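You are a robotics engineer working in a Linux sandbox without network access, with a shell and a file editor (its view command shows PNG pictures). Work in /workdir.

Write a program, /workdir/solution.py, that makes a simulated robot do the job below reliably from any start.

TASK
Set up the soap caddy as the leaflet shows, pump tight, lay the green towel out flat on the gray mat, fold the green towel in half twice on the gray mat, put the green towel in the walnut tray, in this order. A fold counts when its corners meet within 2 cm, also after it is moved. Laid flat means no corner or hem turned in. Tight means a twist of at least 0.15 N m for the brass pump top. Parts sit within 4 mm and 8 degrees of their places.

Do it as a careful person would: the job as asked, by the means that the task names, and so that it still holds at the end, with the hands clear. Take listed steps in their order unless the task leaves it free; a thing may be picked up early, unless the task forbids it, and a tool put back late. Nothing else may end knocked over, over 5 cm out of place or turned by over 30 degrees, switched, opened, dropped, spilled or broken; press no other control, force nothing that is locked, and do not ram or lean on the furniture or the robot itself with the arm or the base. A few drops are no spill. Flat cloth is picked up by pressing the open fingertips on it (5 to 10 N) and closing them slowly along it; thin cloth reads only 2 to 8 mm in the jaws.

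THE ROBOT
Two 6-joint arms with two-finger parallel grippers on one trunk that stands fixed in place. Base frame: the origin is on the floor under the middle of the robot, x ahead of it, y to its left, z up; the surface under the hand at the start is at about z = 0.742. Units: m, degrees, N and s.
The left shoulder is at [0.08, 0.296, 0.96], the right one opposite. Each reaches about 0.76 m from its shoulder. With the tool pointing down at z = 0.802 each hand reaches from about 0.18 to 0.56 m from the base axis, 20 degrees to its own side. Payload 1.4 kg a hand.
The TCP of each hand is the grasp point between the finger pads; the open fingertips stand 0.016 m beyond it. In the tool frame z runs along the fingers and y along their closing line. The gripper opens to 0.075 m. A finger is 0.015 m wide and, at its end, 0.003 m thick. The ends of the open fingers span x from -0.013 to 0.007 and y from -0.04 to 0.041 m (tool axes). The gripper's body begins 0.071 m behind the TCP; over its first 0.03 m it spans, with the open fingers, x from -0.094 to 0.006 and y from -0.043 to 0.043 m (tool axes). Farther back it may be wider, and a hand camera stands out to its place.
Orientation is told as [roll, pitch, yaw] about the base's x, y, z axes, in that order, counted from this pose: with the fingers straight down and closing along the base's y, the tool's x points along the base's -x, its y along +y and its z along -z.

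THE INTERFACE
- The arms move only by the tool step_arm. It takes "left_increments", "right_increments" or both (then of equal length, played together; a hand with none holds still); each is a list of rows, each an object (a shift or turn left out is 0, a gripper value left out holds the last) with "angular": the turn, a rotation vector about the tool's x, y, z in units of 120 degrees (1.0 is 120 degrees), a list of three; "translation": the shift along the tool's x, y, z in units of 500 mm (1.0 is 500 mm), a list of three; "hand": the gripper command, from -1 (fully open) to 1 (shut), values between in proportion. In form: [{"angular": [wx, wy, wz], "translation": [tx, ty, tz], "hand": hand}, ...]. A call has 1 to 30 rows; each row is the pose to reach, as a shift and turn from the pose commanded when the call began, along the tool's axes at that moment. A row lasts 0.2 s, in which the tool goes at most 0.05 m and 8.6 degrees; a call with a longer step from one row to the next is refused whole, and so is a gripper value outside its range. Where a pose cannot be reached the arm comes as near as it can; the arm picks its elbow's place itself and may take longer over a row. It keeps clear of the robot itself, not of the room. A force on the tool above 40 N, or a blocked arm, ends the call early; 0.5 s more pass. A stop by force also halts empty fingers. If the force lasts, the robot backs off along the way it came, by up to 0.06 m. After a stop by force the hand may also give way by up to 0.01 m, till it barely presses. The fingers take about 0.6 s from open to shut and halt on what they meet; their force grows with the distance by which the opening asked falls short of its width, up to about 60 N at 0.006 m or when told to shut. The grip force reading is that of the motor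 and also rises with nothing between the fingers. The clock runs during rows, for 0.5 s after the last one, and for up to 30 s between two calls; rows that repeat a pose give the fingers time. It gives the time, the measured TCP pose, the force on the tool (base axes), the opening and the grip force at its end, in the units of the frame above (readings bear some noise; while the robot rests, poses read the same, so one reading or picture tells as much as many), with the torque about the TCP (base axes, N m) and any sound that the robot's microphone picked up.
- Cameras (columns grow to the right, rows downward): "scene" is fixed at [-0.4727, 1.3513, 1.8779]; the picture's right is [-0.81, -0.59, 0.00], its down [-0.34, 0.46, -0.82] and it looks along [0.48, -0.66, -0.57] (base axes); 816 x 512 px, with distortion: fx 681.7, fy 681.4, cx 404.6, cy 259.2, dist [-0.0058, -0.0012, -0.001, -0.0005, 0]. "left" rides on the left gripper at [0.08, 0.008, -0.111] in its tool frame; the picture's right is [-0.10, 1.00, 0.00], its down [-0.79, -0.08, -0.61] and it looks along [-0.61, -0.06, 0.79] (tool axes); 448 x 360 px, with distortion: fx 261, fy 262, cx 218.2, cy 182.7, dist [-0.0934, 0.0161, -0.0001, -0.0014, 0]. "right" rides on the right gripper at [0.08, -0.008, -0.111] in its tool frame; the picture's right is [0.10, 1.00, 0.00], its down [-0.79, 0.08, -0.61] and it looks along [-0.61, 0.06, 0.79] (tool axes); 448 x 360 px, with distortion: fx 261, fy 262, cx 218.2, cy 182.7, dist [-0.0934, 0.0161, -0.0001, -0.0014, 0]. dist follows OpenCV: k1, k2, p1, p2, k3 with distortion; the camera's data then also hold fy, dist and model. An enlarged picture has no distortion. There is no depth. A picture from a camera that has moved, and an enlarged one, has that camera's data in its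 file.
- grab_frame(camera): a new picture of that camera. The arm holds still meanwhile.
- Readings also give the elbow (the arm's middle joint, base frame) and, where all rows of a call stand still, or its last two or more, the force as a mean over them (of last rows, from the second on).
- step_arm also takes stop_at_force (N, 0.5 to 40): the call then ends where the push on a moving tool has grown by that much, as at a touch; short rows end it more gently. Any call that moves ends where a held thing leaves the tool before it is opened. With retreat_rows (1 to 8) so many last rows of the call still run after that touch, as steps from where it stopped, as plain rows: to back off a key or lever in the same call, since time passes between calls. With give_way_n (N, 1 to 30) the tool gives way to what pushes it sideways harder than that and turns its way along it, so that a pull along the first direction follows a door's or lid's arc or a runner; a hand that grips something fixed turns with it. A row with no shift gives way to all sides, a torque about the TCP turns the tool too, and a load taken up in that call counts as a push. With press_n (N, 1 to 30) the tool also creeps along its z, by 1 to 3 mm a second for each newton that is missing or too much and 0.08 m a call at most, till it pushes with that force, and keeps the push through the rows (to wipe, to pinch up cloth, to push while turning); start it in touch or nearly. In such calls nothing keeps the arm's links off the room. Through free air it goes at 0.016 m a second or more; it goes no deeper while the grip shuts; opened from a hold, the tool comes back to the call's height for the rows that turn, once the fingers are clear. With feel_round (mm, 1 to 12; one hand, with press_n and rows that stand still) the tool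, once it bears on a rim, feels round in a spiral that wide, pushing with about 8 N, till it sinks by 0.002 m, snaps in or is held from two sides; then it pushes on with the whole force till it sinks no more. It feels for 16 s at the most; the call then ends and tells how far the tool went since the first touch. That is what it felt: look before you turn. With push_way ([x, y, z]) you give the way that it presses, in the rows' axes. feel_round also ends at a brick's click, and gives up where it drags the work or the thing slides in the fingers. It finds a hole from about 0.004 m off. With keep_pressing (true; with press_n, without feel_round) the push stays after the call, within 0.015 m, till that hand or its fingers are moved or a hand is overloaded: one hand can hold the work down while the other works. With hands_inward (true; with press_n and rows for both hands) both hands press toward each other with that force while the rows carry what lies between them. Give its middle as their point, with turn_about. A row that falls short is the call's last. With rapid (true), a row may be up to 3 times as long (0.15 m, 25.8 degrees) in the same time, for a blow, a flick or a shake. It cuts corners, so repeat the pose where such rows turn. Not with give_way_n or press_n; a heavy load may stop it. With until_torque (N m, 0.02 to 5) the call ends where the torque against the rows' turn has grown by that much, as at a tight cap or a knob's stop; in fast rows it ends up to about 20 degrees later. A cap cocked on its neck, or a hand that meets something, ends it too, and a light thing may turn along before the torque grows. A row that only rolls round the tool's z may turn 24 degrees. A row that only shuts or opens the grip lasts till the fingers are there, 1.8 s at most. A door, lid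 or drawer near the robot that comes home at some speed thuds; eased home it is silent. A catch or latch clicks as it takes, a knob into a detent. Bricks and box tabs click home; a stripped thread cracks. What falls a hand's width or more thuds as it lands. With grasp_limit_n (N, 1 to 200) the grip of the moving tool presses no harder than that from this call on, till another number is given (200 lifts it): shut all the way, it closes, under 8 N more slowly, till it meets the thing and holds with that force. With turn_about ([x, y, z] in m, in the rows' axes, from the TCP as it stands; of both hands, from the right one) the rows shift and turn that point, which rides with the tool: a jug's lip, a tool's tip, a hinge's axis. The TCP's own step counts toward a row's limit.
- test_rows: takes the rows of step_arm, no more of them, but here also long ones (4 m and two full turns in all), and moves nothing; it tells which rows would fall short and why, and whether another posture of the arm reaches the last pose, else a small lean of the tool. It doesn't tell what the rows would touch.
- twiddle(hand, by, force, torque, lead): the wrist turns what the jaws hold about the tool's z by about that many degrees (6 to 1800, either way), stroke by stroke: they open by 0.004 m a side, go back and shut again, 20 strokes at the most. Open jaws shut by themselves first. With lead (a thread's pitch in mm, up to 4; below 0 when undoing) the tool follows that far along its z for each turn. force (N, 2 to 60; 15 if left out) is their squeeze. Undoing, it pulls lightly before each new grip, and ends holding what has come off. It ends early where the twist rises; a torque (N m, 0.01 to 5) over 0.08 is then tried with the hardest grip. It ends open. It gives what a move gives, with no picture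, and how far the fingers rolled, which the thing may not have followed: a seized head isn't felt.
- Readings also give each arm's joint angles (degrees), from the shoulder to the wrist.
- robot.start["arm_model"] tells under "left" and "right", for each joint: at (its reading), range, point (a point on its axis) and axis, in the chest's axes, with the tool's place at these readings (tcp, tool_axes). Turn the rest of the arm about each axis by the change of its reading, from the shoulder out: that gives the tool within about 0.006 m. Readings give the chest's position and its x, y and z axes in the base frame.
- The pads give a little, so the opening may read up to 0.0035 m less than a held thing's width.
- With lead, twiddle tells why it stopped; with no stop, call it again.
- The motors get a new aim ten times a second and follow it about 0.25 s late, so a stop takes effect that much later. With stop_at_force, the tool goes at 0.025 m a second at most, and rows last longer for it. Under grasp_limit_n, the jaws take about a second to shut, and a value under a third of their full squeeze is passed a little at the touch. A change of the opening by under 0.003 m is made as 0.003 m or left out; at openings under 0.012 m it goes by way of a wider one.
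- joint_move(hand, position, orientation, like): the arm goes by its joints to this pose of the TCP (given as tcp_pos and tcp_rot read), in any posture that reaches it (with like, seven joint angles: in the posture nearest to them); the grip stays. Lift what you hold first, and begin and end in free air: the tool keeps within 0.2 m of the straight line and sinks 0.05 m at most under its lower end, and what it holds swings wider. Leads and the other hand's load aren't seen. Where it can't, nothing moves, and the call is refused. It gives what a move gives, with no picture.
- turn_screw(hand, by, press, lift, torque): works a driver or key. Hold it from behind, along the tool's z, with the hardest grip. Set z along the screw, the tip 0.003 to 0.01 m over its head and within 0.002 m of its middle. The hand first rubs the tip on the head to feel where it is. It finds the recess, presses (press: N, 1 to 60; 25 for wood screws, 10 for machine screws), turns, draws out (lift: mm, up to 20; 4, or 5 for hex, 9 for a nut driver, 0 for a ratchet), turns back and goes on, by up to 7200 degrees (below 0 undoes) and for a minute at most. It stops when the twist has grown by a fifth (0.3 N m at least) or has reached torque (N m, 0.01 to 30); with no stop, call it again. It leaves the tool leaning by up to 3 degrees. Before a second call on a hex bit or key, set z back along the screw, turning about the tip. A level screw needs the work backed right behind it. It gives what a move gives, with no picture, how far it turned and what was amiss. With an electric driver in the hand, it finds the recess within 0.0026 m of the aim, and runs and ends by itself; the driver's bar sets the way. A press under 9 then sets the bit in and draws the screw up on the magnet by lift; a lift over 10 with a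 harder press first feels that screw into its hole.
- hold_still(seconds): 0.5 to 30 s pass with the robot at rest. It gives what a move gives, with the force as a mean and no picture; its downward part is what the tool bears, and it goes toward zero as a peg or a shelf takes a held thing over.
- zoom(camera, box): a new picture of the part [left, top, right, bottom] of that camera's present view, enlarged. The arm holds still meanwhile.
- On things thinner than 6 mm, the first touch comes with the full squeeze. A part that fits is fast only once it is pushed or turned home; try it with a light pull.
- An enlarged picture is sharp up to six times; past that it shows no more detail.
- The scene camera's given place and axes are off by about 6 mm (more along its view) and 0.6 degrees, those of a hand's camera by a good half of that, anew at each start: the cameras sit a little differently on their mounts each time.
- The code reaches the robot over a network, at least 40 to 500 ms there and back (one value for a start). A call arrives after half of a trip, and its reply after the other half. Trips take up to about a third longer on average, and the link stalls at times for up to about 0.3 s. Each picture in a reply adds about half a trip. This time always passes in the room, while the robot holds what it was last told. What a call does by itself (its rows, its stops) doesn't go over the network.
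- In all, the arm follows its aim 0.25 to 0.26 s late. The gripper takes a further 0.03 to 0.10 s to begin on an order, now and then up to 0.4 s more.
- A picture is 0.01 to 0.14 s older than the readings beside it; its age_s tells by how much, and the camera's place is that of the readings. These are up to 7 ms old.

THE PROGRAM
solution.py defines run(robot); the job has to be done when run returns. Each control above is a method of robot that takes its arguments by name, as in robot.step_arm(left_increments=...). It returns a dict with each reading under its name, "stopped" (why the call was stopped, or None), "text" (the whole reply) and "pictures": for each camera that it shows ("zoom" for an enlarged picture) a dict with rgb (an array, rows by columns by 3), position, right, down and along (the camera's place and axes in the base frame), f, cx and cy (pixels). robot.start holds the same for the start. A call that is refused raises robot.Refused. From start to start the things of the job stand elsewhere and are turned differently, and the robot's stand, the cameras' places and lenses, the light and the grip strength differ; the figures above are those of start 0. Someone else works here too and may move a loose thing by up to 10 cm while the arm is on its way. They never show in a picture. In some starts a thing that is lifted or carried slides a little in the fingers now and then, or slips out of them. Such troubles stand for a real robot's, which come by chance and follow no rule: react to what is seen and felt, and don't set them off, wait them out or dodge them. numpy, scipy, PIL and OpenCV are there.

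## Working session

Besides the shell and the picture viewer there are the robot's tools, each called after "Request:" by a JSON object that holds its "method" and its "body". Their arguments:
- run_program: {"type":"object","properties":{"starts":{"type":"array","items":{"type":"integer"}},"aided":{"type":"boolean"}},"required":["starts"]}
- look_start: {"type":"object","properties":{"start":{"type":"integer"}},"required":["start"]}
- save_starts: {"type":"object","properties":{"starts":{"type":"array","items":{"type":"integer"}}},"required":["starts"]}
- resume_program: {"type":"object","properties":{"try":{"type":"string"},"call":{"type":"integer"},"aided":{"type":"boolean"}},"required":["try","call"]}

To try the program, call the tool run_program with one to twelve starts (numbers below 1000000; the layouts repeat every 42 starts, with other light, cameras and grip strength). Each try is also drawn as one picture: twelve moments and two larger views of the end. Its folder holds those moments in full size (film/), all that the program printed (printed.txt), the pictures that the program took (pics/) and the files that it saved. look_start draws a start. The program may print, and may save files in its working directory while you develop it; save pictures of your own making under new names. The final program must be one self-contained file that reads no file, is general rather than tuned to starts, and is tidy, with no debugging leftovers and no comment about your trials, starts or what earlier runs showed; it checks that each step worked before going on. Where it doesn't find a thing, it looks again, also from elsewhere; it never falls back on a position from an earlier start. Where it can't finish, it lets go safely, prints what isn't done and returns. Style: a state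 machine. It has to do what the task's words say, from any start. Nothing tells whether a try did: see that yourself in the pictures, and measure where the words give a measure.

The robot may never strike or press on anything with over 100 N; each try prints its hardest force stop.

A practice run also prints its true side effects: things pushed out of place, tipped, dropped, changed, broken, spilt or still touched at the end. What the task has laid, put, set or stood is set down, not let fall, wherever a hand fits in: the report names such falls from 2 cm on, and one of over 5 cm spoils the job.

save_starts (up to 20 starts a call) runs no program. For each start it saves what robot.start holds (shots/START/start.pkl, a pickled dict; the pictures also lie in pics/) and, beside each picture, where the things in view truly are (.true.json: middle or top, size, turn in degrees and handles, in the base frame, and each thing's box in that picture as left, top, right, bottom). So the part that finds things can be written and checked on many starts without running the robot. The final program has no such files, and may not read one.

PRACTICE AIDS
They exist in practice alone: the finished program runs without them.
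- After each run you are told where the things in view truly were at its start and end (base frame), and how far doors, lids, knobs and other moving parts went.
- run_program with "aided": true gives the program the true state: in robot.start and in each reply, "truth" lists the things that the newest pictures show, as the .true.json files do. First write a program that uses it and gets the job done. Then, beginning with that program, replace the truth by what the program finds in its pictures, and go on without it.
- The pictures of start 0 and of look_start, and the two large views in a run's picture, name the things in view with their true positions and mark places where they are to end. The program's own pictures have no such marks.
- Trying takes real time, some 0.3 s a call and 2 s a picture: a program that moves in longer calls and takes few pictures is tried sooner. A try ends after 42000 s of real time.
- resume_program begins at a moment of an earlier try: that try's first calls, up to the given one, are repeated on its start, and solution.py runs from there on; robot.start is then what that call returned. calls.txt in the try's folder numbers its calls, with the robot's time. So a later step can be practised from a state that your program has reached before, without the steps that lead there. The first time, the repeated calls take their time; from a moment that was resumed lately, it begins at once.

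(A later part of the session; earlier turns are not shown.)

```bash
cd /workdir/dev; cat src/50_scout.py src/90_job.py
```

```text
# ---------------------------------------------------------------- finding things

RINGS = ((0.2, 0.98, 0), (0.3, 1.04, 12), (0.35, 1.09, 30))
SWINGS = {'left': ((-40, 15, 70), (55, 20, -20), (-25, 5, 35)), 'right': ((-40, 5), (5, -25, -55), (-50, -15))}
PARTS = ('bottle', 'candle', 'stand', 'dish', 'soap', 'pump')
ROOM_TO_THE_RIGHT = 0.59
TABLE_AREA = ((0.12, -0.75), (0.9, 0.85))
TIPPINGS = [0 * UP, *heading(np.arange(8) * np.pi / 4) * 11 * DEG, *heading(np.arange(12) * np.pi / 6) * 22 * DEG]
TILES = np.stack(grid(np.arange(0.3, 0.8, 0.15), np.arange(-0.6, 0.7, 0.15), [TABLE]), -1)


def glimpse(views, thing):
    """Finds a large thing roughly, in single pictures of an arm that is not calibrated yet."""
    tries = []
    for view in views:
        middles = TILES[norm(TILES - view.on_level([224, 70], TABLE)) < 0.2]
        tries.append(scan([view], thing, middles, np.arange(0, 360, 10) * DEG, ROBOT_BODY))
    thing.pose, score = ranked(tries)[0]
    if score < 0.35:
        raise Setback(f'the {thing.name} was not found')


class Scout:
    """Finds the things with the hands' cameras, and calibrates the arms on them."""

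    def __init__(self, body):
        self.body, self.things = body, body.things
        self.scenery = list(body.things.values())

    def sweep(self, arm):
        """Views of all of the table on the arm's side."""
        views = []
        for ring, swings in zip(RINGS, SWINGS[arm.side]):
            for swing in swings:
                self.body.travel(arm, self.body.posture(arm, swing, *ring))
                views.append(self.body.picture(arm))
        return views

    def circle(self, arm, thing, distances, slant, width=None):
        """Views of a thing from different sides."""
        views, target = [], thing.centre()
        for distance in distances:
            self.body.aim(arm, target, distance, views, slant, thing)
            views.append(self.body.picture(arm, *((target, width) if width else ())))
        return views

    def find(self, views, thing, tumbled=False):
        """Sets the pose of a thing from these views, or clears it; gives the evidence."""
        solids = self.body.solids(thing) + ROBOT_BODY
        stand, caddy, bottle = (self.things[name] for name in ('stand', 'caddy', 'bottle'))
        if np.ptp(thing.points) > 0.15:
            tries = [scan(views, thing, TILES, np.arange(-28, 29, 7) * DEG, solids)]
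        else:
            tries = [seek(views, thing, self.scenery, TABLE_AREA, TABLE, tumbled)]
        if tumbled and thing.name in PARTS and caddy.pose is not None:
            area = caddy.pose[:2, 3] + [[-0.09], [0.09]]
            tries.append(seek(views, thing, self.scenery, area, TABLE + CADDY_HEIGHT, tumbled))
        holders = (stand, STAND_HEIGHT), (bottle, THREAD_START), (bottle, THREAD_END)
        for holder, height in holders if thing.name == 'pump' else ():
            if holder.pose is not None:
                poses = holder.pose @ shift(height * UP) @ turn('z', np.arange(0, 360, 10) * DEG)
                tries.append(best_pose(views, thing, poses, solids, 0.03, 0.003))
        pose, score = ranked(tries)[0]
        thing.pose = pose if score > 0.15 else None
        return score

    def survey_left(self):
        """Calibrates the left arm on the caddy and finds what stands around it."""
        arm, caddy = self.body.left, self.things['caddy']
        self.body.park(self.body.right)
        views = self.sweep(arm)
        glimpse(views[:6], caddy)
        views += self.circle(arm, caddy, [0.3, 0.22] * 4, 25 * DEG)
        calibrate(arm.rig, views, [caddy], [caddy])
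        for name in ('leaflet', 'mat'):
            self.find(views[:9], self.things[name])
        for name in PARTS:
            self.find(views, self.things[name])
        loose = {thing: usual_freedom(thing) for thing in self.scenery if thing.pose is not None}
        Fit(views, loose, (), self.scenery, [arm.rig]).run((6, 3, 2))
        del self.body.unseen['table']
        if self.things['leaflet'].pose is not None:
            del self.body.unseen['ahead']

    def survey_right(self):
        """Calibrates the right arm on the tray and on what the left arm has seen: the mat and the caddy."""
        body, mat, tray = self.body, self.things['mat'], self.things['tray']
        body.unseen['table'] = OVER_THE_TABLE
        body.park(body.left)
        views = self.sweep(body.right)
        glimpse(views[:4], tray)
        views += self.circle(body.right, tray, [0.32, 0.25] * 3, 25 * DEG)
        calibrate(body.right.rig, views, [mat, tray], [tray])
        views += self.circle(body.right, mat, [0.42, 0.3] * 3, 25 * DEG)
        Fit(views, {tray: ON_TABLE}, [mat, self.things['caddy']], self.scenery, [body.right.rig]).run((10, 6, 3, 2))
        body.unseen['right'] = Solid(shift([0.5, mat.pose[1, 3] - ROOM_TO_THE_RIGHT - 0.5, 1]), (2, 1, 2))
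        del body.unseen['table']

    def find_spout(self, views, span=180):
        pump = self.things['pump']
        spout = Thing('spout', pump.colour, pump.pieces[3:5], [])
        poses = pump.pose @ turn('z', np.arange(-span, span + 1, 4) * DEG)
        lowest = apply(poses, spout.points)[..., 2].min(1)
        poses = poses[lowest >= min(TABLE - 0.003, lowest.max())]
        pose, score = best_pose(views, spout, poses, self.body.solids(pump) + pump.solids()[:2], 0, 1)
        if score > 0.2:
            pump.pose = pose

    def find_wick(self, arm, views):
        """Turns the candle's pose over if the end that shows best belies it: only the top has the wick."""
        candle, views = self.things['candle'], list(views)
        for _ in range(4):
            facing = [unit(view.eye - candle.centre()) @ candle.pose[:3, 2] for view in views]
            best = np.abs(facing).argmax()
            if abs(facing[best]) > 0.5:
                break
            self.body.aim(arm, candle.centre(), 0.21, views[2:], 55 * DEG, candle)
            views.append(self.body.picture(arm, candle.centre(), 0.14))
        end = ball(0.003) * np.linspace(0, 1, 8)[:, None, None] + 2 * candle.middle * (facing[best] > 0)
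        redness = sample(views[best].hue[..., 0], views[best].project(apply(candle.pose, end)))
        print(' wick', facing[best], np.median(redness) - redness.min())  # DEV
        if (np.median(redness) - redness.min() > 0.14) != (facing[best] > 0):
            candle.pose = candle.pose @ shift(2 * candle.middle) @ turn('x', np.pi)

    def refit(self, views, thing, pose, freedom, reaches):
        """Fits a thing in these views, starting from a pose; gives its new pose and the evidence."""
        before, thing.pose = thing.pose, pose
        caddy = self.things['caddy']
        anchors = [caddy] if thing.base else []
        Fit(views, {thing: freedom}, anchors, self.scenery, known_cameras=len(views) == 1).run(reaches)
        if thing.name == 'pump' and thing is not self.body.left.held:
            self.find_spout(views)
        pose, thing.pose = thing.pose, before
        return pose, evidence(views, thing, pose, self.body.solids(thing))[0]

    def confirm(self, views, thing):
        """Fits a thing anew, from two views on also tipped; tells whether it is still about where it was."""
        solids = self.body.solids(thing)
        shifted = best_pose(views, thing, [thing.pose], solids, 0.006, 0.001)[0]
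        pose, score = self.refit(views, thing, shifted, usual_freedom(thing), (6, 3, 2))
        print('confirm', thing.name, round(score, 2), end=' ')  # DEV
        if len(views) > 1:
            poses = [nudged(thing.pose, rise * UP, tip) for tip in TIPPINGS for rise in (0, 0.005, 0.01)]
            start = pose if score > 0.6 else best_pose(views, thing, poses, solids, 0.012, 0.002)[0]
            tipped, better = self.refit(views, thing, start, ANY_WAY, (10, 6, 3, 2))
            print(round(better, 2), np.concatenate(between(pose, tipped))[2:5] * 1e3, end=' ')  # DEV
            may_lean = thing.name == 'pump' or gap(apply(tipped, thing.points), 0.0, solids) < 0.006
            if better > score + 0.07 and (may_lean or norm(between(pose, tipped)[1]) < 3 * DEG):
                pose, score = tipped, better
        print(np.concatenate(between(thing.pose, pose))[[0, 1, 2, 5]] * 1e3)  # DEV
        if score >= 0.3:
            thing.pose = pose
        return score >= 0.3

    def is_gone(self, views, thing):
        """Whether these views show the thing's place, and show it empty."""
        solids = self.body.solids(thing) + ROBOT_BODY
        shown = [view for view in views if norm(view.eye - thing.centre()) < 0.45
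                 and view.share_of(thing, solids) > 0.6]
        return bool(shown) and best_pose(shown, thing, [thing.pose], solids, 0.004, 0.001)[1] < 0.25

    def search(self, arm, thing, views):
        """Finds a thing that is not where it was: in these views, else from higher up, else all over the table."""
        self.body.unseen['table'] = OVER_THE_TABLE
        last = np.append((arm.pose() if thing.pose is None else thing.pose)[:2, 3], TABLE + 0.03)
        thing.pose, views = None, list(views)
        self.follow_bases()
        for distance in (0.3, 0.36):
            self.body.aim(arm, last, distance, views[-1:])
            views.append(self.body.picture(arm))
        if self.find(views, thing, tumbled=True) < 0.4:
            views += self.sweep(arm)
            if self.find(views, thing, tumbled=True) < 0.2:
                raise Setback(f'the {thing.name} was not found')
        self.follow_bases()
        del self.body.unseen['table']

    def follow_bases(self):
        for thing in self.scenery:
            if thing.base:
                thing.pose = None if thing.base.pose is None else thing.base.pose @ thing.pose_on_base

    def refresh_caddy(self, views):
        """Fits the caddy anew, which the work on it may have shifted, and takes its parts along."""
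        caddy = self.things['caddy']
        before = caddy.pose  # DEV
        Fit(views, {caddy: STEADY}, (), self.scenery).run((8, 4, 2))
        print('caddy', round(evidence(views, caddy, caddy.pose, self.body.solids(caddy))[0], 2), np.concatenate(between(before, caddy.pose))[[0, 1, 5]] * 1e3, end=' ')  # DEV
        self.follow_bases()

    def doubtful_parts(self, arm):
        """The names of the seated parts that a look at the whole caddy does not bear out."""
        views = self.circle(arm, self.things['caddy'], (0.27, 0.27), 25 * DEG, 0.24)
        self.refresh_caddy(views)
        scores = {name: best_pose(views, part, [part.pose], self.body.solids(part), 0.002, 0.001)[1]
                  for name, part in self.things.items() if part.base}
        print('check', {name: round(score, 2) for name, score in scores.items()})  # DEV
        return [name for name, score in scores.items() if score < 0.3]

    def inspect(self, arm, thing):
        """Looks closely at a part from two sides, and checks that what stands around it is still there."""
        views = []
        self.follow_bases()
        for _ in range(4):
            if thing.pose is None:
                self.search(arm, thing, views)
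            views, closer = [], []
            for _ in range(2):
                self.body.aim(arm, thing.centre(), 0.21, views, 20 * DEG, thing)
                views.append(self.body.picture(arm))
                closer.append(self.body.picture(arm, thing.centre(), 0.14))
            around = [self.things[name] for name in ('caddy',) + PARTS if name != thing.name]
            gone = [other for other in around if not other.base and (other.pose is None or self.is_gone(views, other))]
            for lost in gone:
                print('lost', lost.name)  # DEV
                self.search(arm, lost, views)
            if thing.base:
                self.refresh_caddy(views + closer)
            if self.confirm(closer, thing):
                return self.find_wick(arm, closer) if thing.name == 'candle' else None
            print('lost', thing.name)  # DEV
            thing.base = None
            self.search(arm, thing, views)
        raise Setback(f'the {thing.name} could not be made out')


# ---------------------------------------------------------------- the job

class Job:
    """The state machine. Each state does its step, checks it, and gives the next state.

    The steps with the towel are checked by the state that looks at it. A setback leads through the
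    states that free the hands back to the step, or to the one that it builds on, a limited number of times.
    """
    LOOK = 'look at the towel'
    GOALS = ('bottle in its pocket', 'pump on and tight', 'candle in its pocket', 'dish in its pocket',
             'soap in the dish', 'towel flat on the mat', 'first fold', 'second fold', 'towel neatly in the tray')
    BASES = {'seat the pump': 'seat the bottle', 'tighten the pump': 'seat the bottle',
             'seat the soap': 'seat the dish'}
    TRIES, TOWEL_TRIES = 7, 50

    def __init__(self, robot):
        self.body = Body(robot)
        self.scout = Scout(self.body)
        self.fitter = Fitter(self.body, self.scout)
        self.laundry = Laundry(self.body, self.scout)
        self.reached, self.resume = 0, None
        self.towel, self.is_askew, self.lays = None, False, []
        self.folds = self.carries = self.shakes = 0
        self.repeated_states = {
            'find the things': self.find_things,
            'seat the bottle': lambda: self.seat('bottle', 1, 'seat the pump'),
            'seat the pump': lambda: self.seat('pump', 1, 'tighten the pump'),
            'tighten the pump': self.tighten_pump,
            'seat the candle': lambda: self.seat('candle', 3, 'seat the dish'),
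            'seat the dish': lambda: self.seat('dish', 4, 'seat the soap'),
            'seat the soap': lambda: self.seat('soap', 4, 'check the caddy'),
            'check the caddy': self.check_caddy,
            'find the tray': self.find_tray,
            'check the tray': self.check_tray,
        }
        self.towel_states = {
            self.LOOK: self.look_at_towel,
            'shake the towel out': self.shake_out,
            'open the towel': self.open_out,
            'lay the towel flat': self.lay_flat,
            'fold the towel': self.fold,
            'put the towel in the tray': self.stow,
        }
        self.hand_states = {'set down': self.set_down, 'let go': self.let_go, 'withdraw': self.withdraw}

    def find_things(self):
        self.scout.survey_left()
        return 'seat the bottle'

    def seat(self, name, reached, following):
        if name == 'bottle':
            self.fitter.clear_the_way()
        self.fitter.place(name)
        self.reached = reached
        return following

    def tighten_pump(self):
        if not self.fitter.tighten():
            return 'seat the bottle'
        self.reached = 2
        return 'seat the candle'

    def check_caddy(self):
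        """Looks whether all parts still sit in their places; goes back to the first that does not."""
        doubtful = self.scout.doubtful_parts(self.body.left)
        for name in [name for name in SEATS if name in doubtful]:
            if not self.fitter.is_seated(name):
                self.reached = list(SEATS).index(name)
                return f'seat the {name}'
        self.reached = 5
        return 'find the tray'

    def find_tray(self):
        self.scout.survey_right()
        return self.LOOK

    def look_at_towel(self):
        """Checks the last step with the towel and chooses the one that it needs next.

        It is not pulled out of the tray again, as the light tray would come along.
        """
        towel = self.towel = self.laundry.locate(2 ** self.folds)
        note(self.laundry, 'look f%d a%.2f %s mis %.0f over %.0f c%d' % (self.folds, towel.share(self.folds), (towel.size * 1e3).round(), towel.misfit(self.folds) * 1e3, towel.overhang(self.laundry.mat.pose, MAT_SIZE) * 1e3, towel.creases(self.folds)), 2)  # DEV
        in_place = self.carries < 3 if self.carries else self.laundry.lies_well(towel)
        if towel.is_neat(self.folds) and in_place and not self.is_askew:
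            self.reached = 6 + self.folds
            return 'fold the towel' if self.folds < 2 else 'put the towel in the tray'
        if self.carries and self.laundry.is_in_tray(towel, 0.05):
            return 'withdraw'
        self.reached = 5
        if not self.folds and towel.share() > 0.68 and self.lays.count('ahead') < 4:
            return 'lay the towel flat'
        if not self.folds and towel.share() > 0.4 and np.ptp(towel.outline[:, 1]) > 0.36 and not self.lays:
            return 'open the towel'
        return 'shake the towel out'

    def shake_out(self):
        """Starts over with the towel. A packet is opened by its top layers, and so is a lump at every other try."""
        top_end = (1 if self.folds else (0, 1, 0, -1)[self.shakes % 4]) if self.towel.share() < 0.35 else 0
        self.is_askew, self.lays, self.folds, self.carries, self.shakes = False, [], 0, 0, self.shakes + 1
        self.laundry.shake_out(self.towel, top_end)
        self.shakes = 0
        return self.LOOK

    def open_out(self):
        self.lays.append('open')
        self.laundry.lay_out(self.towel.upper_edge(), 1)
        return self.LOOK

    def lay_flat(self):
        """Lays the towel anew by its far edge; where that edge needs to hang free, once by the near one."""
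        far, near = (norm(left[0] - right[0]) for left, right in map(self.towel.edge, (1, -1)))
        patience = 2 if self.towel.share() > 0.955 else 1
        is_stuck = far < min(near - 0.015, 0.325) or self.lays[-patience:] == ['ahead'] * patience
        way = -1 if is_stuck and self.lays[-1:] != ['back'] else 1
        self.lays.append('ahead' if way > 0 else 'back')
        self.laundry.lay_out(self.towel.edge(way), way)
        return self.LOOK

    def fold(self):
        self.is_askew = not (self.laundry.fold_across if self.folds else self.laundry.fold_lengthwise)(self.towel)
        self.folds += 1
        return self.LOOK

    def stow(self):
        self.carries += 1
        self.laundry.stow(self.towel)
        return 'check the tray'

    def check_tray(self):
        towel = self.laundry.look_in_tray()
        note(self.laundry, 'tray a%.2f %s mis %.0f over %.0f at %s' % (towel.share(2), (towel.size * 1e3).round(), towel.misfit(2) * 1e3, towel.overhang(self.laundry.tray.pose, TRAY_SIZE) * 1e3, ((towel.middle - self.laundry.tray.centre())[:2] * 1e3).round()), 2)  # DEV
        if not (towel.is_neat(2) and self.laundry.is_in_tray(towel, 0.008)):
            return self.LOOK
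        if self.laundry.corners_meet(self.body.right, towel, 1, towel.square_corner(1, 1), 4, reserve=0):
            self.reached = len(self.GOALS)
        return 'withdraw'

    def set_down(self):
        """Puts down on the mat what the hands still hold."""
        body = self.body
        if self.towel:
            self.laundry.put_down()
        elif body.left.held and body.left.width > 0.012:
            body.rise(body.left)
            self.fitter.set_aside()
        return 'let go'

    def let_go(self):
        """Opens the jaws and lifts them clear; a part that they still hold is let straight down first."""
        body = self.body
        for arm in (body.left, body.right):
            if arm.held and arm.width > 0.012:
                body.glide(arm, raised(arm.pose(), TABLE - arm.held.foot()), pace=0.005, stop_at_force=12)
            if arm.held:
                arm.held.pose, arm.held = None, None
            if not arm.opening:
                body.set_jaws([arm], min(OPEN, arm.width + 0.012))
            if arm.pose()[2, 3] < TABLE + 0.15:
                body.rise(arm, 0.08)
        return self.resume

    def withdraw(self):
        for arm in (self.body.right, self.body.left):
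            self.body.park(arm)

    def after_setback(self, state):
        if state in self.hand_states:
            return {'set down': 'let go', 'let go': self.resume, 'withdraw': None}[state]
        self.resume = self.BASES.get(state, state) if state in self.repeated_states else self.LOOK
        return 'set down'

    def run(self, state='find the things'):
        states, tries = {**self.repeated_states, **self.towel_states, **self.hand_states}, Counter()
        while state:
            tries[state] += state not in self.hand_states
            if tries[state] > (self.TRIES if state in self.repeated_states else self.TOWEL_TRIES):
                state = 'withdraw'
            try:
                checkpoint(self.body, state, lays=self.lays, folds=self.folds)  # DEV
                state = states[state]()
            except Exception as trouble:
                if not isinstance(trouble, Setback): print('!! CRASH', traceback.format_exc())  # DEV
                print(f'Setback in "{state}": {trouble}')
                state = self.after_setback(state)
        missing = self.GOALS[self.reached:]
        print('Not done: ' + ', '.join(missing) if missing else 'All done')


def run(robot):
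    Job(robot).run()
```

```bash
cd /workdir/dev; cat src/40_motion.py; cat mk.sh build.py t_back.py t_caddy.py; cat /workdir/runs/086_start476/printed.txt
```

```text
# ---------------------------------------------------------------- moving

FRICTION = np.array([0.24, 0.6, 0.56, 0.28, 0.34, 0.27]) * DEG
JOINT_COST = np.array([1.3, 1.3, 1.1, 0.9, 0.9, 0.8])
TABLE_SLAB = Solid(shift([0.5, 0, TABLE - 0.5]), (2, 3, 1))
OVER_THE_TABLE = Solid(shift([0.7, 0, 0.345]), (1, 2, 1))
FULL_SQUEEZE = 200
LINE_OF_SIGHT = unit(np.array([0.0, -0.36, 1.0]))


class Arm:
    """One arm: its latest readings, what it holds, and its calibrated kinematics.

    Joint angles are in the motors' terms, poses are true ones. The wind is how far the command
    leads each joint to overcome its friction; the slack is what the last picture showed to be off.
    """

    def __init__(self, side, start):
        self.side, self.way = side, 1 if side == 'left' else -1
        self.play, self.wind, self.slack = np.zeros((3, 6))
        self.opening = OPEN
        self.held, self.grasp = None, None
        self.note(start)
        self.rig = Rig(side, inverse(forward(side, self.joints)) @ stated_camera(start['pictures'][side]))

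    def note(self, reply):
        roll, pitch, yaw = np.array(reply[f'{self.side}_tcp_rot']) * DEG
        pose = shift(reply[f'{self.side}_tcp_pos']) @ turn('z', yaw) @ turn('y', pitch) @ turn('x', roll)
        self.joints = backward(self.side, pose @ turn('y', np.pi))
        self.width = reply[f'{self.side}_grip_width']
        self.carry_along()

    def carry_along(self):
        if self.held:
            self.held.pose = self.pose() @ self.grasp

    def frames(self, joints):
        return link_frames(self.side, joints + self.rig.error(joints, self.play) + self.slack)

    def pose(self, joints=None):
        return tool_pose(self.frames(self.joints if joints is None else joints))

    def solve(self, poses):
        joints = true = backward(self.side, poses) - self.slack
        for _ in range(3):
            joints = true - self.rig.error(np.maximum(joints, JOINT_LOW - JOINT_RESERVE), self.play)
        return joints

    def outward(self, place):
        """The direction from the arm's base to a place."""
        return bearing(place - ARM_BASE[self.side])

    def balls(self, joints):
        """The arm and the hand's body as balls: centres and radii. The camera is the last."""
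        frames = self.frames(joints)
        sets = [(frames[link], np.array(balls)) for link, balls in ARM_BALLS.items()]
        sets.append((tool_pose(frames), HAND_BALLS))
        return (np.concatenate([apply(frame, balls[:, :3]) for frame, balls in sets], -2),
                np.concatenate([balls[:, 3] for _, balls in sets]))

    def obstacle(self, joints=None):
        joints = self.joints if joints is None else joints
        centres, radii = self.balls(joints)
        fingers = apply(self.pose(joints), finger_points(self.width)[::4])
        return Balls(np.vstack([centres, fingers]), np.concatenate([radii, np.full(len(fingers), 0.008)]))

    def room(self, joints, obstacles, points):
        """Clearance of the arm and of these points of the tool frame, for each set of joint angles."""
        centres, radii = self.balls(joints)
        links = len(radii) - len(HAND_BALLS)
        to_itself = (norm(centres[..., :links, :] - centres[..., -1:, :]) - radii[:links] - radii[-1]).min(-1)
        moving = len(ARM_BALLS[1])
        body = np.minimum(to_itself, gap(centres[..., moving:, :], radii[moving:], obstacles)) - 0.004
        return np.minimum(body, gap(apply(self.pose(joints), points), 0.0, obstacles))

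    def tool_points(self):
        """The fingers and what they hold, as points of the tool frame."""
        load = [solid.skin() for solid in self.held.solids(self.grasp)] if self.held else []
        return np.vstack([finger_points(self.width)] + load)

    def commands(self, path):
        """The joint angles to command along a path, from the present ones on, and the winds there."""
        path = np.vstack([self.joints, path])
        winds = [self.wind]
        for step in np.diff(path, axis=0):
            winds.append(np.clip(winds[-1] + 5 * step, -FRICTION, FRICTION))
        return path + winds, np.array(winds)


def hand_yaw(arm):
    return bearing(arm.pose()[:3, 1]) - np.pi / 2


def joint_line(first, second):
    count = int(np.abs(second - first).max() / (1.5 * DEG)) + 1
    return np.linspace(first, second, count + 1)[1:]


def resample(values, stations, wanted):
    return np.stack([np.interp(wanted, stations, column) for column in np.transpose(values)], -1)


def as_row(step, opening):
    return {'translation': (step[:3, 3] / 0.5).tolist(),
            'angular': (Rotation.from_matrix(step[:3, :3]).as_rotvec() / (120 * DEG)).tolist(),
            'hand': float(np.clip(1 - 2 * opening / OPEN, -1, 1))}


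class Body:
    """The robot with what it knows of the room: moves that keep clear of things, and pictures."""

    def __init__(self, robot):
        self.robot = robot
        self.left, self.right = Arm('left', robot.start), Arm('right', robot.start)
        self.things = make_things()
        self.unseen = {'table': OVER_THE_TABLE, 'ahead': Solid(shift([1.02, 0, 0.88]), (1, 2, 0.3)),
                       'right': Solid(shift([0.5, -0.93, 1]), (2, 1, 2))}
        self.random = np.random.default_rng(0)
        self.woods, self.reply = {'left': [], 'right': []}, robot.start

    def other(self, arm):
        return self.left if arm is self.right else self.right

    def solids(self, *but):
        return others(self.things.values(), *but)

    def furniture(self):
        return [TABLE_SLAB, *ROBOT_BODY, *self.unseen.values()]

    def obstacles(self, arm, *but):
        return self.furniture() + self.solids(arm.held, *but) + [self.other(arm).obstacle()]

    def send(self, **arguments):
        """Calls step_arm and takes in its readings; tells whether the rows ran to their end."""
        self.reply = self.robot.step_arm(**arguments)
        self.left.note(self.reply)
        self.right.note(self.reply)
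        if self.left.held and 'left the tool' in (self.reply['stopped'] or ''):
            self.lose(self.left)
        return not self.reply['stopped'] and 'out of reach' not in self.reply['text']

    def drive(self, paths, pace=0.04, twist=8 * DEG, wait=0, **options):
        """Plays paths of joint angles (equally long, by arm); tells whether they ran to their end."""
        plans = {arm: arm.commands(path) for arm, path in paths.items()}
        effort = 1e-6
        for arm, (commands, _) in plans.items():
            poses = forward(arm.side, commands)
            steps = inverse(poses[:-1]) @ poses[1:]
            effort = np.maximum(effort, np.maximum(norm(steps[:, :3, 3]) / pace,
                                                   Rotation.from_matrix(steps[:, :3, :3]).magnitude() / twist))
        stations = np.concatenate([[0], np.cumsum(effort)])
        moments = np.append(np.linspace(0, stations[-1], int(np.ceil(stations[-1])) + 1), [stations[-1]] * wait)
        for first in range(0, len(moments) - 1, 30):
            chunk, rows = moments[first:first + 31], {}
            for arm, (commands, winds) in plans.items():
                poses = forward(arm.side, resample(commands, stations, chunk))
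                rows[f'{arm.side}_increments'] = [as_row(step, arm.opening) for step in inverse(poses[0]) @ poses[1:]]
                arm.wind = resample(winds, stations, chunk[-1])
                for step in np.diff(resample(commands - winds, stations, chunk), axis=0):
                    arm.play = np.clip(arm.play + step / 0.003, -1, 1)
            if not self.send(**rows, **options):
                return False
        return True

    @staticmethod
    def lose(arm):
        thing, arm.held.pose, arm.held = arm.held, None, None
        raise Setback(f'the {thing.name} slipped out of the jaws')

    def follow(self, courses, **options):
        """Moves tools through poses (equally many, by arm)."""
        paths = {arm: arm.solve(np.array(poses)) for arm, poses in courses.items()}
        for arm, path in paths.items():
            if leeway(path, JOINT_RESERVE).min() < min(0, leeway(arm.joints, JOINT_RESERVE)):
                raise Setback(f"a move lies beyond the {arm.side} arm's reach")
        return self.drive(paths, **options)

    def glide(self, arm, *poses, **options):
        """Moves the tool in straight lines through the poses."""
        corners = [arm.pose(), *poses]
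        return self.follow({arm: np.vstack([line(a, b, 0.004, 2 * DEG) for a, b in zip(corners, poses)])}, **options)

    def rise(self, arm, height=0.055):
        """Lifts the tool straight up, as far of that height as it reaches; anew if it only ceased to press."""
        top = arm.pose()[2, 3] + height
        for _ in range(3):
            path = arm.solve(raised(arm.pose(), np.arange(0.005, top - arm.pose()[2, 3] + 0.001, 0.005)))
            path = path[:np.append(leeway(path, JOINT_RESERVE) >= 0, False).argmin()]
            if len(path):
                self.drive({arm: path}, pace=0.015)
            if not len(path) or between(arm.pose(), arm.pose(path[-1]))[0][2] < 0.012:
                break

    def settle(self, arm, pose, within=0.0006, tries=3):
        """Works off what the soft joints leave of the way to a pose in free air."""
        for _ in range(tries):
            offset, vector = between(arm.pose(), pose)
            if norm(offset * [1, 1, 0.6]) < within and norm(vector) < 15 * within:
                break
            self.glide(arm, pose)

    def set_jaws(self, arms, opening, force=FULL_SQUEEZE, wait=1, **options):
        for arm in arms:
            arm.opening = opening
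        return self.drive({arm: [arm.joints] for arm in arms}, wait=wait, grasp_limit_n=force, **options)

    def waypoints(self, arm, ends):
        """Joint angles that a detour may pass: above the straight way, beside it, and anywhere near."""
        first, last = arm.pose(ends)
        midway, normal = line(first, last, 0.08, 1.0), self.random.normal
        above = [raised(pose, np.array([0.025, 0.05, 0.09, 0.14, 0.18])) for pose in [first, *midway]]
        beside = shift(normal(size=(50, 3)) * [0.08, 0.08, 0.008]) @ self.random.choice(midway, 50)
        scattered = ends.mean(0) + normal(size=(120, 6)) * [0.4, 0.4, 0.4, 0.5, 0.3, 0.7]
        return np.vstack([arm.solve(np.vstack(above + [beside] * bool(arm.held))), scattered])

    def route(self, arm, goal, margin):
        """A clear path of joint angles to the goal, or None. What is held stays low, and upright if it is."""
        obstacles, points = self.obstacles(arm), arm.tool_points()
        ends = np.array([arm.joints, goal])
        end_poses, end_room = arm.pose(ends), arm.room(ends, obstacles, points)
        upright = arm.held and (end_poses @ arm.grasp)[:, 2, 2].min() > 0.95

        def allowed(joints):
            poses = arm.pose(joints)
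            needed = (end_room + 0.2 * cdist(poses[:, :3, 3], end_poses[:, :3, 3])).min(-1) - 0.002
            good = arm.room(joints, obstacles, points) >= np.minimum(margin, needed)
            if arm.held:
                good &= poses[:, 2, 3] < end_poses[:, 2, 3].max() + 0.2
            return good & ((poses @ arm.grasp)[:, 2, 2] > 0.92) if upright else good

        if end_room[1] < -0.005:
            return None
        if allowed(joint_line(*ends)).all():
            return joint_line(*ends)
        stops = self.waypoints(arm, ends)
        stops = np.vstack([ends, stops[(leeway(stops) > 3 * DEG) & allowed(stops)][:55]])
        costs = cdist(stops * JOINT_COST, stops * JOINT_COST) + 0.1
        if arm.held:
            costs += 12 * np.maximum(arm.pose(stops)[:, 2, 3] - end_poses[:, 2, 3].max(), 0)
        for share in (0.5, 0.25, 0.75):
            i, j = np.nonzero(np.triu(np.isfinite(costs), 1))
            barred = ~allowed(stops[i] + share * (stops[j] - stops[i]))
            costs[i[barred], j[barred]] = costs[j[barred], i[barred]] = np.inf
        for _ in range(250):
            distances, previous = dijkstra(costs, indices=1, return_predecessors=True)
            if not np.isfinite(distances[0]):
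                break
            here, legs = 0, []
            while here != 1:
                legs.append(joint_line(stops[here], stops[previous[here]]))
                if not allowed(legs[-1]).all():
                    costs[here, previous[here]] = costs[previous[here], here] = np.inf
                    break
                here = previous[here]
            else:
                return np.vstack(legs)
        return None

    def travel(self, arm, pose, margin=0.018, **options):
        """Takes the tool to a pose on a path that keeps clear of everything known."""
        arm.slack = np.zeros(6)
        goal = arm.solve(pose)
        routes = (self.route(arm, goal, share * margin) for share in (1, 0.7, 0.5) if leeway(goal, JOINT_RESERVE) > 0)
        path = next((route for route in routes if route is not None), None)
        if path is None:
            raise Setback(f'no clear way for the {arm.side} arm')
        if not self.drive({arm: path}, **options):
            raise Setback(f'the {arm.side} arm was stopped on its way')

    def posture(self, arm, swing, reach, height, tilt, twist=0):
        """A pose given about the arm's own base, in degrees; swing and twist count away from the other arm."""
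        way = arm.way * DEG
        place = ARM_BASE[arm.side] * [1, 1, 0] + reach * heading(swing * way) + height * UP
        return hand_pose(place, (swing + twist) * way, tilt * DEG)

    def park(self, arm):
        self.travel(arm, self.posture(arm, -3, 0.26, 0.99, 10))

    def picture(self, arm, target=None, width=None):
        """A view from the hand's camera: the whole one, or enlarged to that width around a target."""
        box = WHOLE_VIEW
        if target is not None:
            local = apply(inverse(arm.pose() @ arm.rig.mount()), target)
            size = np.array(WHOLE_VIEW[2:])
            half = size / 2 * np.clip(260 * width / norm(local) / size[1], 0.25, 1)
            middle = np.clip(size / 2 + 255 * local[:2] / local[2], half, size - half)
            box = np.concatenate([middle - half, middle + half]).round().astype(int).tolist()
        picture = self.robot.zoom(camera=arm.side, box=box)['pictures']['zoom']
        view = View(picture, arm, self.woods[arm.side])
        view.blank(self.other(arm).obstacle())
        self.woods[arm.side].append(view.wood)
        return view

    def aim(self, arm, target, distance, unlike=(), slant=0.0, subject=None, insistence=1.5):
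        """Brings the camera to look at a target, from near the given slant and unlike the given views."""
        yaw, tilt, lean, span = grid(np.arange(-180, 180, 15) * DEG, np.arange(-35, 66, 10) * DEG,
                                     np.array([-20, 0, 20]) * DEG, distance * np.array([0.85, 1, 1.2, 1.5]))
        cameras = hand_pose(np.zeros(3), yaw, tilt, lean) @ arm.rig.mount()
        rays = cameras[:, :3, :3] @ LINE_OF_SIGHT
        eyes = target - rays * span[:, None]
        poses = hand_pose(eyes - cameras[:, :3, 3], yaw, tilt, lean)
        joints = arm.solve(poses)
        cost = 0.4 * norm((joints - arm.joints) * JOINT_COST) + 2.5 * np.abs(np.log(span / distance))
        cost += insistence * (np.arccos(-rays[:, 2]) - slant) ** 2
        for view in unlike:
            cost += 2 * np.exp(-(norm(rays - unit(target - view.eye)) / 0.45) ** 2)
        order = np.argsort(cost)
        obstacles, points = self.obstacles(arm), arm.tool_points()[::3]
        screens = [solid for solid in self.solids(subject) + ROBOT_BODY if solid.distance(target) > 0.015]
        for batch in np.array_split(order[leeway(joints[order]) > 4 * DEG], 8):
            for k in batch[arm.room(joints[batch], obstacles, points) > 0.025]:
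                if not any(solid.hides(eyes[k], target, 0.008) for solid in screens):
                    return self.travel(arm, poses[k])
        raise Setback(f'no place for the {arm.side} camera to look from')


cd /workdir/dev; cat x.py $1 > /tmp/t.py; python build.py /tmp/t.py; python -m py_compile ../solution.py
import glob,sys
# build.py [dev_tail.py] : concatenates the modules (and the recorder with a dev entry point)
s=''.join(open(f).read() for f in sorted(glob.glob('/workdir/dev/src/*.py')))
open('/workdir/dev/sol.py','w').write(s)
if len(sys.argv)>1 and sys.argv[1]!='lib':
    if sys.argv[1]=='final': s=''.join(l for l in s.splitlines(True) if not l.rstrip().endswith('# DEV'))
    else: s+=open('/workdir/dev/rec.py').read()+open(sys.argv[1]).read()
    open('/workdir/solution.py','w').write(s.rstrip()+'\n')
def main(rec):
    job=Job(rec); job.repeated_states['find the tray']=lambda:'withdraw'
    job.repeated_states['tighten the pump']=lambda:'seat the candle'; job.repeated_states['check the caddy']=lambda:'withdraw'
    f=job.fitter; body=job.body; arm=body.left; done=set(); lift=f.lift; rise=body.rise; check=f.check_hold
    def forced(thing,grip,height):
        if thing.name in done: return lift(thing,grip,height)
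        done.add(thing.name)
        if thing.name in ('bottle','candle'):
            def loose(a,h=0.055):
                body.rise=rise
                held,a.held=a.held,None
                body.set_jaws([a],a.width+0.005); rise(a,0.025 if thing.name=='bottle' else 0.02); body.set_jaws([a],0.0,25); a.held=held; rise(a,0.01)
            body.rise=loose
        else:
            def off():
                f.check_hold=check; check(); arm.grasp=shift([0,0,0.02])@arm.grasp
            f.check_hold=off
        return lift(thing,grip,height)
    f.lift=forced
    job.run()
def main(rec):
    j=Job(rec); j.caddy_states['find the tray']=lambda: (show_things(j.body),'withdraw')[1]; j.GOALS=j.GOALS[:5]; j.run()
Setback in "seat the pump": the pump does not go in
Setback in "set down": no clear way for the left arm
Setback in "seat the bottle": the pump was not found
Setback in "seat the bottle": the pump was not found
Setback in "seat the bottle": the pump was not found
Setback in "seat the bottle": the pump was not found
Setback in "seat the bottle": the pump could not be made out
Setback in "seat the bottle": the pump was not found
Not done: pump on and tight, candle in its pocket, dish in its pocket, soap in the dish, towel flat on the mat, first fold, second fold, towel neatly in the tray
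```

```bash
cd /workdir/dev; cat lg.py in3.py x.py; ls /workdir/runs/086_start476; wc -l /workdir/runs/086_start476/calls.txt; sed -n 1,5p /workdir/runs/086_start476/calls.txt | cut -c1-300; df -h /workdir | tail -1
```

```text
import pickle,sys,glob,numpy as np
np.set_printoptions(precision=1,suppress=True,linewidth=200)
run,a,b=sys.argv[1],int(sys.argv[2]),int(sys.argv[3]); side=sys.argv[4] if len(sys.argv)>4 else 'left'
f=open(f'/workdir/runs/{run}/log.pkl','rb')
while True:
    try: n,name,kw,r=pickle.load(f)
    except EOFError: break
    if a<=n<=b and name!='zoom':
        rows=kw.get(side+'_increments',[])
        print(n,len(rows),'h%.2f'%rows[-1]['hand'] if rows else '',{k:v for k,v in kw.items() if 'incr' not in k},np.array(r[side+'_tcp_pos'])*1e3,np.array(r[side+'_tcp_rot']),'F',np.array(r[side+'_contact_force']),'T',r[side+'_wrist_torque'],r[side+'_grip_width'],(r['stopped'] or '')[:30])
from replay import *
import re
for d in sorted(glob.glob('/workdir/runs/0[5-9]*')):
    run=os.path.basename(d)
    if run<sys.argv[1] or not os.path.exists(d+'/out.txt'): continue
    s=open(d+'/out.txt').read(); st=[(int(m.group(2)),m.group(1)) for m in re.finditer(r'== (.*?) call (\d+)',s)]
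    if 'seat the pump' not in s or 'plan pump' not in s: continue
    L={e[0]:e for e in read_log(run)}
    T=lambda n,k:next((t for t in L[n][3].get('truth') or [] if t['name'].endswith(k)),None)
    hs=[x for blk in re.split(r'\n?== ',s) if blk.startswith('seat the pump') for x in re.findall(r'down \[\s*\S+\s+\S+\s+([-\d.]+)\s*\]',blk)]
    out=[]; taps=0; z0=None
    for (a,l),(b,_) in zip(st,st[1:]):
        if l!='seat the pump': continue
        for n in range(a+2,b+1):
            if L[n][1]=='zoom' and L[n-1][1]=='zoom' and L[n-2][1]!='zoom' and L[n-2][2]['left_increments'][-1]['hand']>.99:
                p=T(n-2,'top')
                if not p or p['foot_top_z'][0]>.83: continue
                ks=[]
                for k in range(n+1,b+1):
                    if L[k][1]=='zoom' or L[k][2]['left_increments'][-1]['hand']<.99: break
                    ks.append(k)
                if not ks or taps>=len(hs): continue
                k=min(ks,key=lambda k:L[k][3]['left_tcp_pos'][2]); z=L[k][3]['left_tcp_pos'][2]*1e3; z0=z0 or z-float(hs[taps]); q=T(k,'top')
                out.append('%d:%s/%.1f'%(round(q['centre'][2]*1e3-838),hs[taps],z-z0)); taps+=1
    if taps>2: print(run[:3],run[9:],' '.join(out))
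def own(rec): return np.array(true_of(rec,'towel')['own_corners'])
def tell(rec,tag=''):
    g=true_of(rec,'towel')
    if g: print('!!',rec.n,tag,str((own(rec)*1e3).astype(int).tolist()).replace(', ',','),g.get('lies_open'),g.get('top_z'))
def scene(rec,at,w=.5,tag=''):
    p=pickle.load(open('/workdir/shots/%d/start.pkl'%(int(os.getcwd().split('start')[-1])%42),'rb'))['pictures']['scene']
    l=apply(inverse(stated_camera(p)),np.array(at,float)); u=np.array([p['cx'],p['cy']])+p['f']*l[:2]/l[2]; h=p['f']*w/l[2]/2
    rec.zoom(camera='scene',box=[int(v) for v in (u[0]-1.24*h,u[1]-h,u[0]+1.24*h,u[1]+h)])
_pinit=Patch.__init__
def _logged_patch(s,views,*a,**k):
    _pinit(s,views,*a,**k)
    if not os.getcwd().startswith('/workdir/runs'): return
    W=[v.shows(s.chart.points)*1. for v in views]
    im=sum(sample(v.rgb,v.project(s.chart.points))*w[...,None] for v,w in zip(views,W))/np.maximum(sum(W),1)[...,None]
    im=np.clip(im[:,:,::-1]*1.3,0,255).astype(np.uint8).copy()
    for P,c in ((s.outline,(255,255,0)),(s.unsure,(0,0,255))):
        u=np.round(s.chart.cells(P)).astype(int)[::3]; im[u[:,1],u[:,0]]=c
    im=im.transpose(1,0,2)[::-1,::-1]; im=im[100:300,70:330].copy() if len(im)>300 else np.pad(cv2.resize(im,(200,200)),((0,0),(30,30),(0,0))); cv2.putText(im,str(views[-1].n),(2,12),0,.45,(0,255,255),1)
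    cv2.imwrite('patch_%04d.png'%views[-1].n,im)
Patch.__init__=_logged_patch
Job.TOWEL_TRIES=18
def note(s,tag,level=0):
    rec=s.body.robot; g=true_of(rec,'towel'); t=''
    if g:
        c=own(rec); t=str(((c-s.centre())*1e3).astype(int).tolist()).replace(' ','')+' %.2f'%g['lies_open']
        if tag.startswith('look f1'): t=str(((c[[0,1]]-c[[3,2]])*np.sign(c[0,2]-c[3,2])*1e3)[np.argsort(-c[:2,1]),:2].round().astype(int).tolist())
        if tag.startswith(('look f2','tray')):
            u=unit((c.mean(0)-g['centre'])*[1,1,0]); sg=np.sign(u[1]); u=heading(bearing(u)+sg*35*DEG); d=(c[np.argsort(c[:,2])]-c.mean(0))*1e3
            t='out %s far %s spread %.0f'%((d@u).round(),(d@np.cross(u,UP)*sg).round(),cdist(d[:,:2],d[:,:2]).max())
        if tag.startswith('look f0'): print(t); t='%.2f'%g['lies_open']
    print('!!' if level>1 else '--',rec.n,tag,t)
    if level==1: scene(rec,s.centre()+.08*UP,.5)

def peek(s,v,corner,ways,layers,outer,upper):
    print('!!',v.n,'peek %s/%.0f'%((outer*1e3).round(),norm(outer-upper)*1e3))
    pickle.dump((v.n,v.camera,v.focal,v.middle,corner,*ways,own(s.body.robot),layers),open('peek.pkl','ab'))
calls.txt
film
film.png
pics
printed.txt
solution.py
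627 /workdir/runs/086_start476/calls.txt
1 1.6 s step_arm
2 4.0 s step_arm
3 4.0 s zoom
4 6.1 s step_arm
5 6.2 s zoom
/dev/vda        252G   12G   70G  15% /
```

```bash
cd /workdir/dev; grep -n "THREAD\|TUBE_LENGTH\|BOTTLE_" src/20_things.py | head -20; cat rec.py
```

```text
165:BOTTLE_POCKET = np.array([0.0335, 0.034, CADDY_HEIGHT])
168:BOTTLE_SHOULDER = 0.076
169:BOTTLE_HEIGHT = 0.090
170:THREAD_START = 0.086
171:THREAD_END = 0.079
172:THREAD_PITCH = 0.003
174:TUBE_LENGTH = 0.0365
184:              [square_rim(BOTTLE_POCKET, (0.051, 0.051)), round_rim(CANDLE_POCKET, 0.043),
187:              [block((0.05, 0.05, BOTTLE_SHOULDER), 0.002), drum(0.010, BOTTLE_SHOULDER, BOTTLE_HEIGHT)],
188:              [box_solid((0.05, 0.05, BOTTLE_SHOULDER)), drum_solid(0.010, BOTTLE_SHOULDER, BOTTLE_HEIGHT)],
189:              [round_rim(UP * BOTTLE_HEIGHT, 0.012, 16)]),
199:               rod((0, 0, 0), (0, 0, 0.0026 - TUBE_LENGTH), 0.0026)],
201:               box_solid((0.034, 0.006, 0.011), 0.033, 0.017), drum_solid(0.0025, -TUBE_LENGTH, 0)]),

# ======================================================= development only
import pickle, time, traceback, sys, os
np.set_printoptions(precision=1, suppress=True, linewidth=200)
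class Rec:
    """Logs every call; pictures are in pics/ by call number."""
    def __init__(s, robot, first=0):
        s.robot, s.start, s.n, s.truth, s.clock = robot, robot.start, first, {}, 0
        s.f = open('log.pkl', 'wb') if type(robot).__name__ != 'Replay' else None
        s.keep('start', {}, robot.start)
    def keep(s, name, kw, r):
        for t in r.get('truth') or []: s.truth[t['name']] = t
        s.clock = r.get('clock', s.clock)
        if s.f:
            q = dict(r); q['pictures'] = {k: {a: b for a, b in p.items() if a != 'rgb'} for k, p in (r.get('pictures') or {}).items()}
            pickle.dump((s.n, name, kw, q), s.f); s.f.flush()
            if name == 'zoom':
                with open('ims.pkl', 'ab') as f:
                    pickle.dump((s.n, cv2.imencode('.jpg', np.asarray(r['pictures']['zoom']['rgb'], np.uint8)[:, :, ::-1], [cv2.IMWRITE_JPEG_QUALITY, 96, cv2.IMWRITE_JPEG_SAMPLING_FACTOR, cv2.IMWRITE_JPEG_SAMPLING_FACTOR_444])[1]), f)
    def __getattr__(s, name):
        if name.startswith('__'): raise AttributeError(name)
        if name == 'Refused': return s.robot.Refused
        def call(**kw):
            s.n += 1
            r = getattr(s.robot, name)(**kw)
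            s.keep(name, kw, r)
            if name != 'zoom':
                x = [l for l in r['text'].split('\n') if not l.startswith(('left_', 'right_', 'chest', 'clock')) and ' joints allow' not in l]
                if x: print(f'   [{s.n}]', ' | '.join(x)[:230])
            return r
        return call
def true_of(rec, name):
    return next((t for n, t in rec.truth.items() if n.endswith({'pump': 'top'}.get(name, name))), None)
def show_things(body, names=None):
    for t in body.things.values():
        g = true_of(body.robot, t.name)
        if names and t.name not in names: continue
        if t.pose is None: print(t.name, None, end='; ')
        elif g: print(t.name, (t.centre() - g.get('centre', g.get('top'))) * 1e3, round(wrap(bearing(t.pose[:3, 0]) / DEG - g['yaw'], 90), 1), end='; ')
    print()
_picture = Body.picture
def _logged_picture(s, arm, *a, **k):
    v = _picture(s, arm, *a, **k); v.n = s.robot.n
    if not s.robot.f: s.robot.robot.views[v.n] = v
    return v
Body.picture = _logged_picture
def plain(o):
    if type(o).__name__ in ('Solid',): return ('Solid', o.pose, o.half * 2, o.is_round)
    return o
def checkpoint(body, label, **extra):
    d = dict(things={n: t.pose for n, t in body.things.items()}, wood=body.woods, unseen={k: plain(v) for k, v in body.unseen.items()}, extra=extra, n=body.robot.n,
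             arms={a.side: dict(play=a.play, wind=a.wind, slack=a.slack, opening=a.opening, joints=a.joints, width=a.width, grasp=a.grasp, held=a.held and a.held.name, values=a.rig.values, mount=a.rig.stated_mount) for a in (body.left, body.right)})
    if body.robot.f: pickle.dump(d, open(f'cp_{body.robot.n}.pkl', 'wb'))
    print(f'== {label} call {body.robot.n} t={body.robot.clock:.0f} cpu={time.process_time():.0f}')
def restore(body, d):
    for n, p in d['things'].items(): body.things[n].pose = p
    body.woods = {k: (lambda w: list(w) if np.ndim(w) == 2 or not len(w) else [w] * 5)(d['wood'].get(k, [])) for k in ('left', 'right')}; body.unseen = {k: Solid(*v[1:]) for k, v in d['unseen'].items()}
    for a in (body.left, body.right):
        e = d['arms'][a.side]
        for k in ('play', 'wind', 'slack', 'opening', 'joints', 'width', 'grasp'): setattr(a, k, e[k])
        a.held = e['held'] and body.things[e['held']]; a.rig.values = e['values']; a.rig.stated_mount = e['mount']
    return d['extra']
class Tee:
    def __init__(s): s.f, s.out, s.buf = open('out.txt', 'w'), sys.stdout, ''
    def write(s, t):
        s.f.write(t); s.f.flush(); s.buf += t
        *lines, s.buf = s.buf.split('\n')
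        for l in lines:
            for key in ('EXC', 'CRASH', 'Not done', 'All done'):
                if key in l: s.out.write(l[l.index(key):][:(400 if key in ('EXC', '!!') else 90)] + '\n'); break
    def flush(s): pass
def run(robot):
    rec = Rec(robot); sys.stdout = tee = Tee()
    try: main(rec)
    except Exception as e:
        tb = traceback.extract_tb(e.__traceback__)
        print('EXC', repr(e)[:300], [(f.name, f.lineno) for f in tb[2:]])
    print(); sys.stdout = tee.out
def resumed(rec, path, n=None):
    d = pickle.load(open('/workdir/runs/' + path, 'rb')); rec.n = n or d['n']
    now = rec.start
    rec.start = pickle.load(open('/workdir/shots/0/start.pkl', 'rb'))
    b = Body(rec); b.extra = restore(b, d)
    if n:
        for a in (b.left, b.right): a.note(now)
    return b
_fitrun = Fit.run
def _logged_fit(s, *a):
    _fitrun(s, *a)
    if len(s.views) <= 2 and s.things and os.getcwd().startswith('/workdir/runs'):
        with open('fits.pkl', 'ab') as f:
            for v in s.views:
                P = [v.outline(t, t.pose)[0] for t in s.things]
                pickle.dump((getattr(v, 'n', 0), [v.project(p[v.shows(p, others(s.scenery, t))]) for p, t in zip(P, s.things)], v.tool, v.camera, v.opening, {t.name: t.pose for t in s.scenery}), f)
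Fit.run = _logged_fit
```

```bash
cd /workdir/dev; cat zm.py; ls /workdir/runs/086_start476/film; ls /workdir/runs/086_start476/pics | wc -l; sed -n 60,330p /workdir/runs/086_start476/calls.txt | awk '{printf "%s:%s ", $1, substr($4,1,1)}'
```

```text
import cv2,glob,sys,numpy as np
r,a,b=sys.argv[1],int(sys.argv[2]),int(sys.argv[3]); st=int(sys.argv[4]) if len(sys.argv)>4 else 1
num=lambda f:int(f.split('/')[-1].split('_')[0])
fs=[f for f in sorted(glob.glob(f'/workdir/runs/{r}/pics/*_zoom.png'),key=num) if a<=num(f)<=b][::st][:30]
ims=[]
for f in fs:
    im=cv2.resize(cv2.imread(f),(224,180)); im=np.clip(im*1.3,0,255).astype(np.uint8); cv2.putText(im,str(num(f)),(2,12),0,.45,(0,255,255),1); ims.append(im)
while len(ims)%6: ims.append(ims[0]*0)
cv2.imwrite('a.png',np.vstack([np.hstack(ims[k:k+6]) for k in range(0,len(ims),6)]))
00_0s.png
01_24s.png
02_83s.png
03_105s.png
04_133s.png
05_189s.png
06_235s.png
07_325s.png
08_403s.png
09_501s.png
10_694s.png
11_735s.png
504
60:s 61:s 62:s 63:s 64:z 65:z 66:s 67:s 68:s 69:s 70:s 71:s 72:s 73:s 74:z 75:z 76:s 77:z 78:z 79:s 80:z 81:z 82:s 83:z 84:z 85:s 86:z 87:s 88:s 89:z 90:s 91:s 92:s 93:s 94:s 95:z 96:s 97:z 98:s 99:s 100:s 101:s 102:z 103:z 104:s 105:z 106:z 107:s 108:z 109:s 110:s 111:s 112:z 113:s 114:s 115:s 116:z 117:s 118:z 119:z 120:s 121:s 122:s 123:s 124:s 125:s 126:s 127:s 128:z 129:z 130:s 131:s 132:s 133:s 134:s 135:s 136:s 137:s 138:s 139:z 140:z 141:s 142:s 143:s 144:s 145:s 146:s 147:s 148:s 149:s 150:z 151:z 152:s 153:s 154:s 155:s 156:s 157:s 158:s 159:s 160:s 161:z 162:z 163:s 164:s 165:s 166:s 167:s 168:s 169:s 170:s 171:s 172:z 173:z 174:s 175:s 176:s 177:s 178:s 179:s 180:s 181:s 182:s 183:z 184:z 185:s 186:s 187:s 188:s 189:s 190:s 191:s 192:s 193:s 194:z 195:z 196:s 197:s 198:s 199:s 200:s 201:s 202:s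 203:s 204:s 205:z 206:z 207:s 208:s 209:s 210:s 211:s 212:s 213:s 214:s 215:s 216:z 217:z 218:s 219:s 220:s 221:s 222:s 223:s 224:s 225:s 226:s 227:z 228:z 229:s 230:s 231:s 232:s 233:s 234:s 235:s 236:s 237:s 238:z 239:z 240:s 241:s 242:s 243:s 244:s 245:s 246:s 247:s 248:s 249:z 250:z 251:s 252:s 253:s 254:s 255:s 256:s 257:s 258:s 259:s 260:z 261:z 262:s 263:s 264:s 265:s 266:s 267:s 268:s 269:s 270:s 271:z 272:z 273:s 274:s 275:s 276:s 277:s 278:s 279:s 280:s 281:s 282:z 283:z 284:s 285:s 286:s 287:s 288:s 289:s 290:s 291:s 292:s 293:z 294:z 295:s 296:s 297:s 298:s 299:s 300:s 301:s 302:s 303:s 304:s 305:s 306:s 307:z 308:s 309:z 310:s 311:z 312:s 313:z 314:s 315:z 316:s 317:z 318:s 319:z 320:s 321:z 322:s 323:z 324:s 325:z 326:s 327:z 328:s 329:z 330:s 
```

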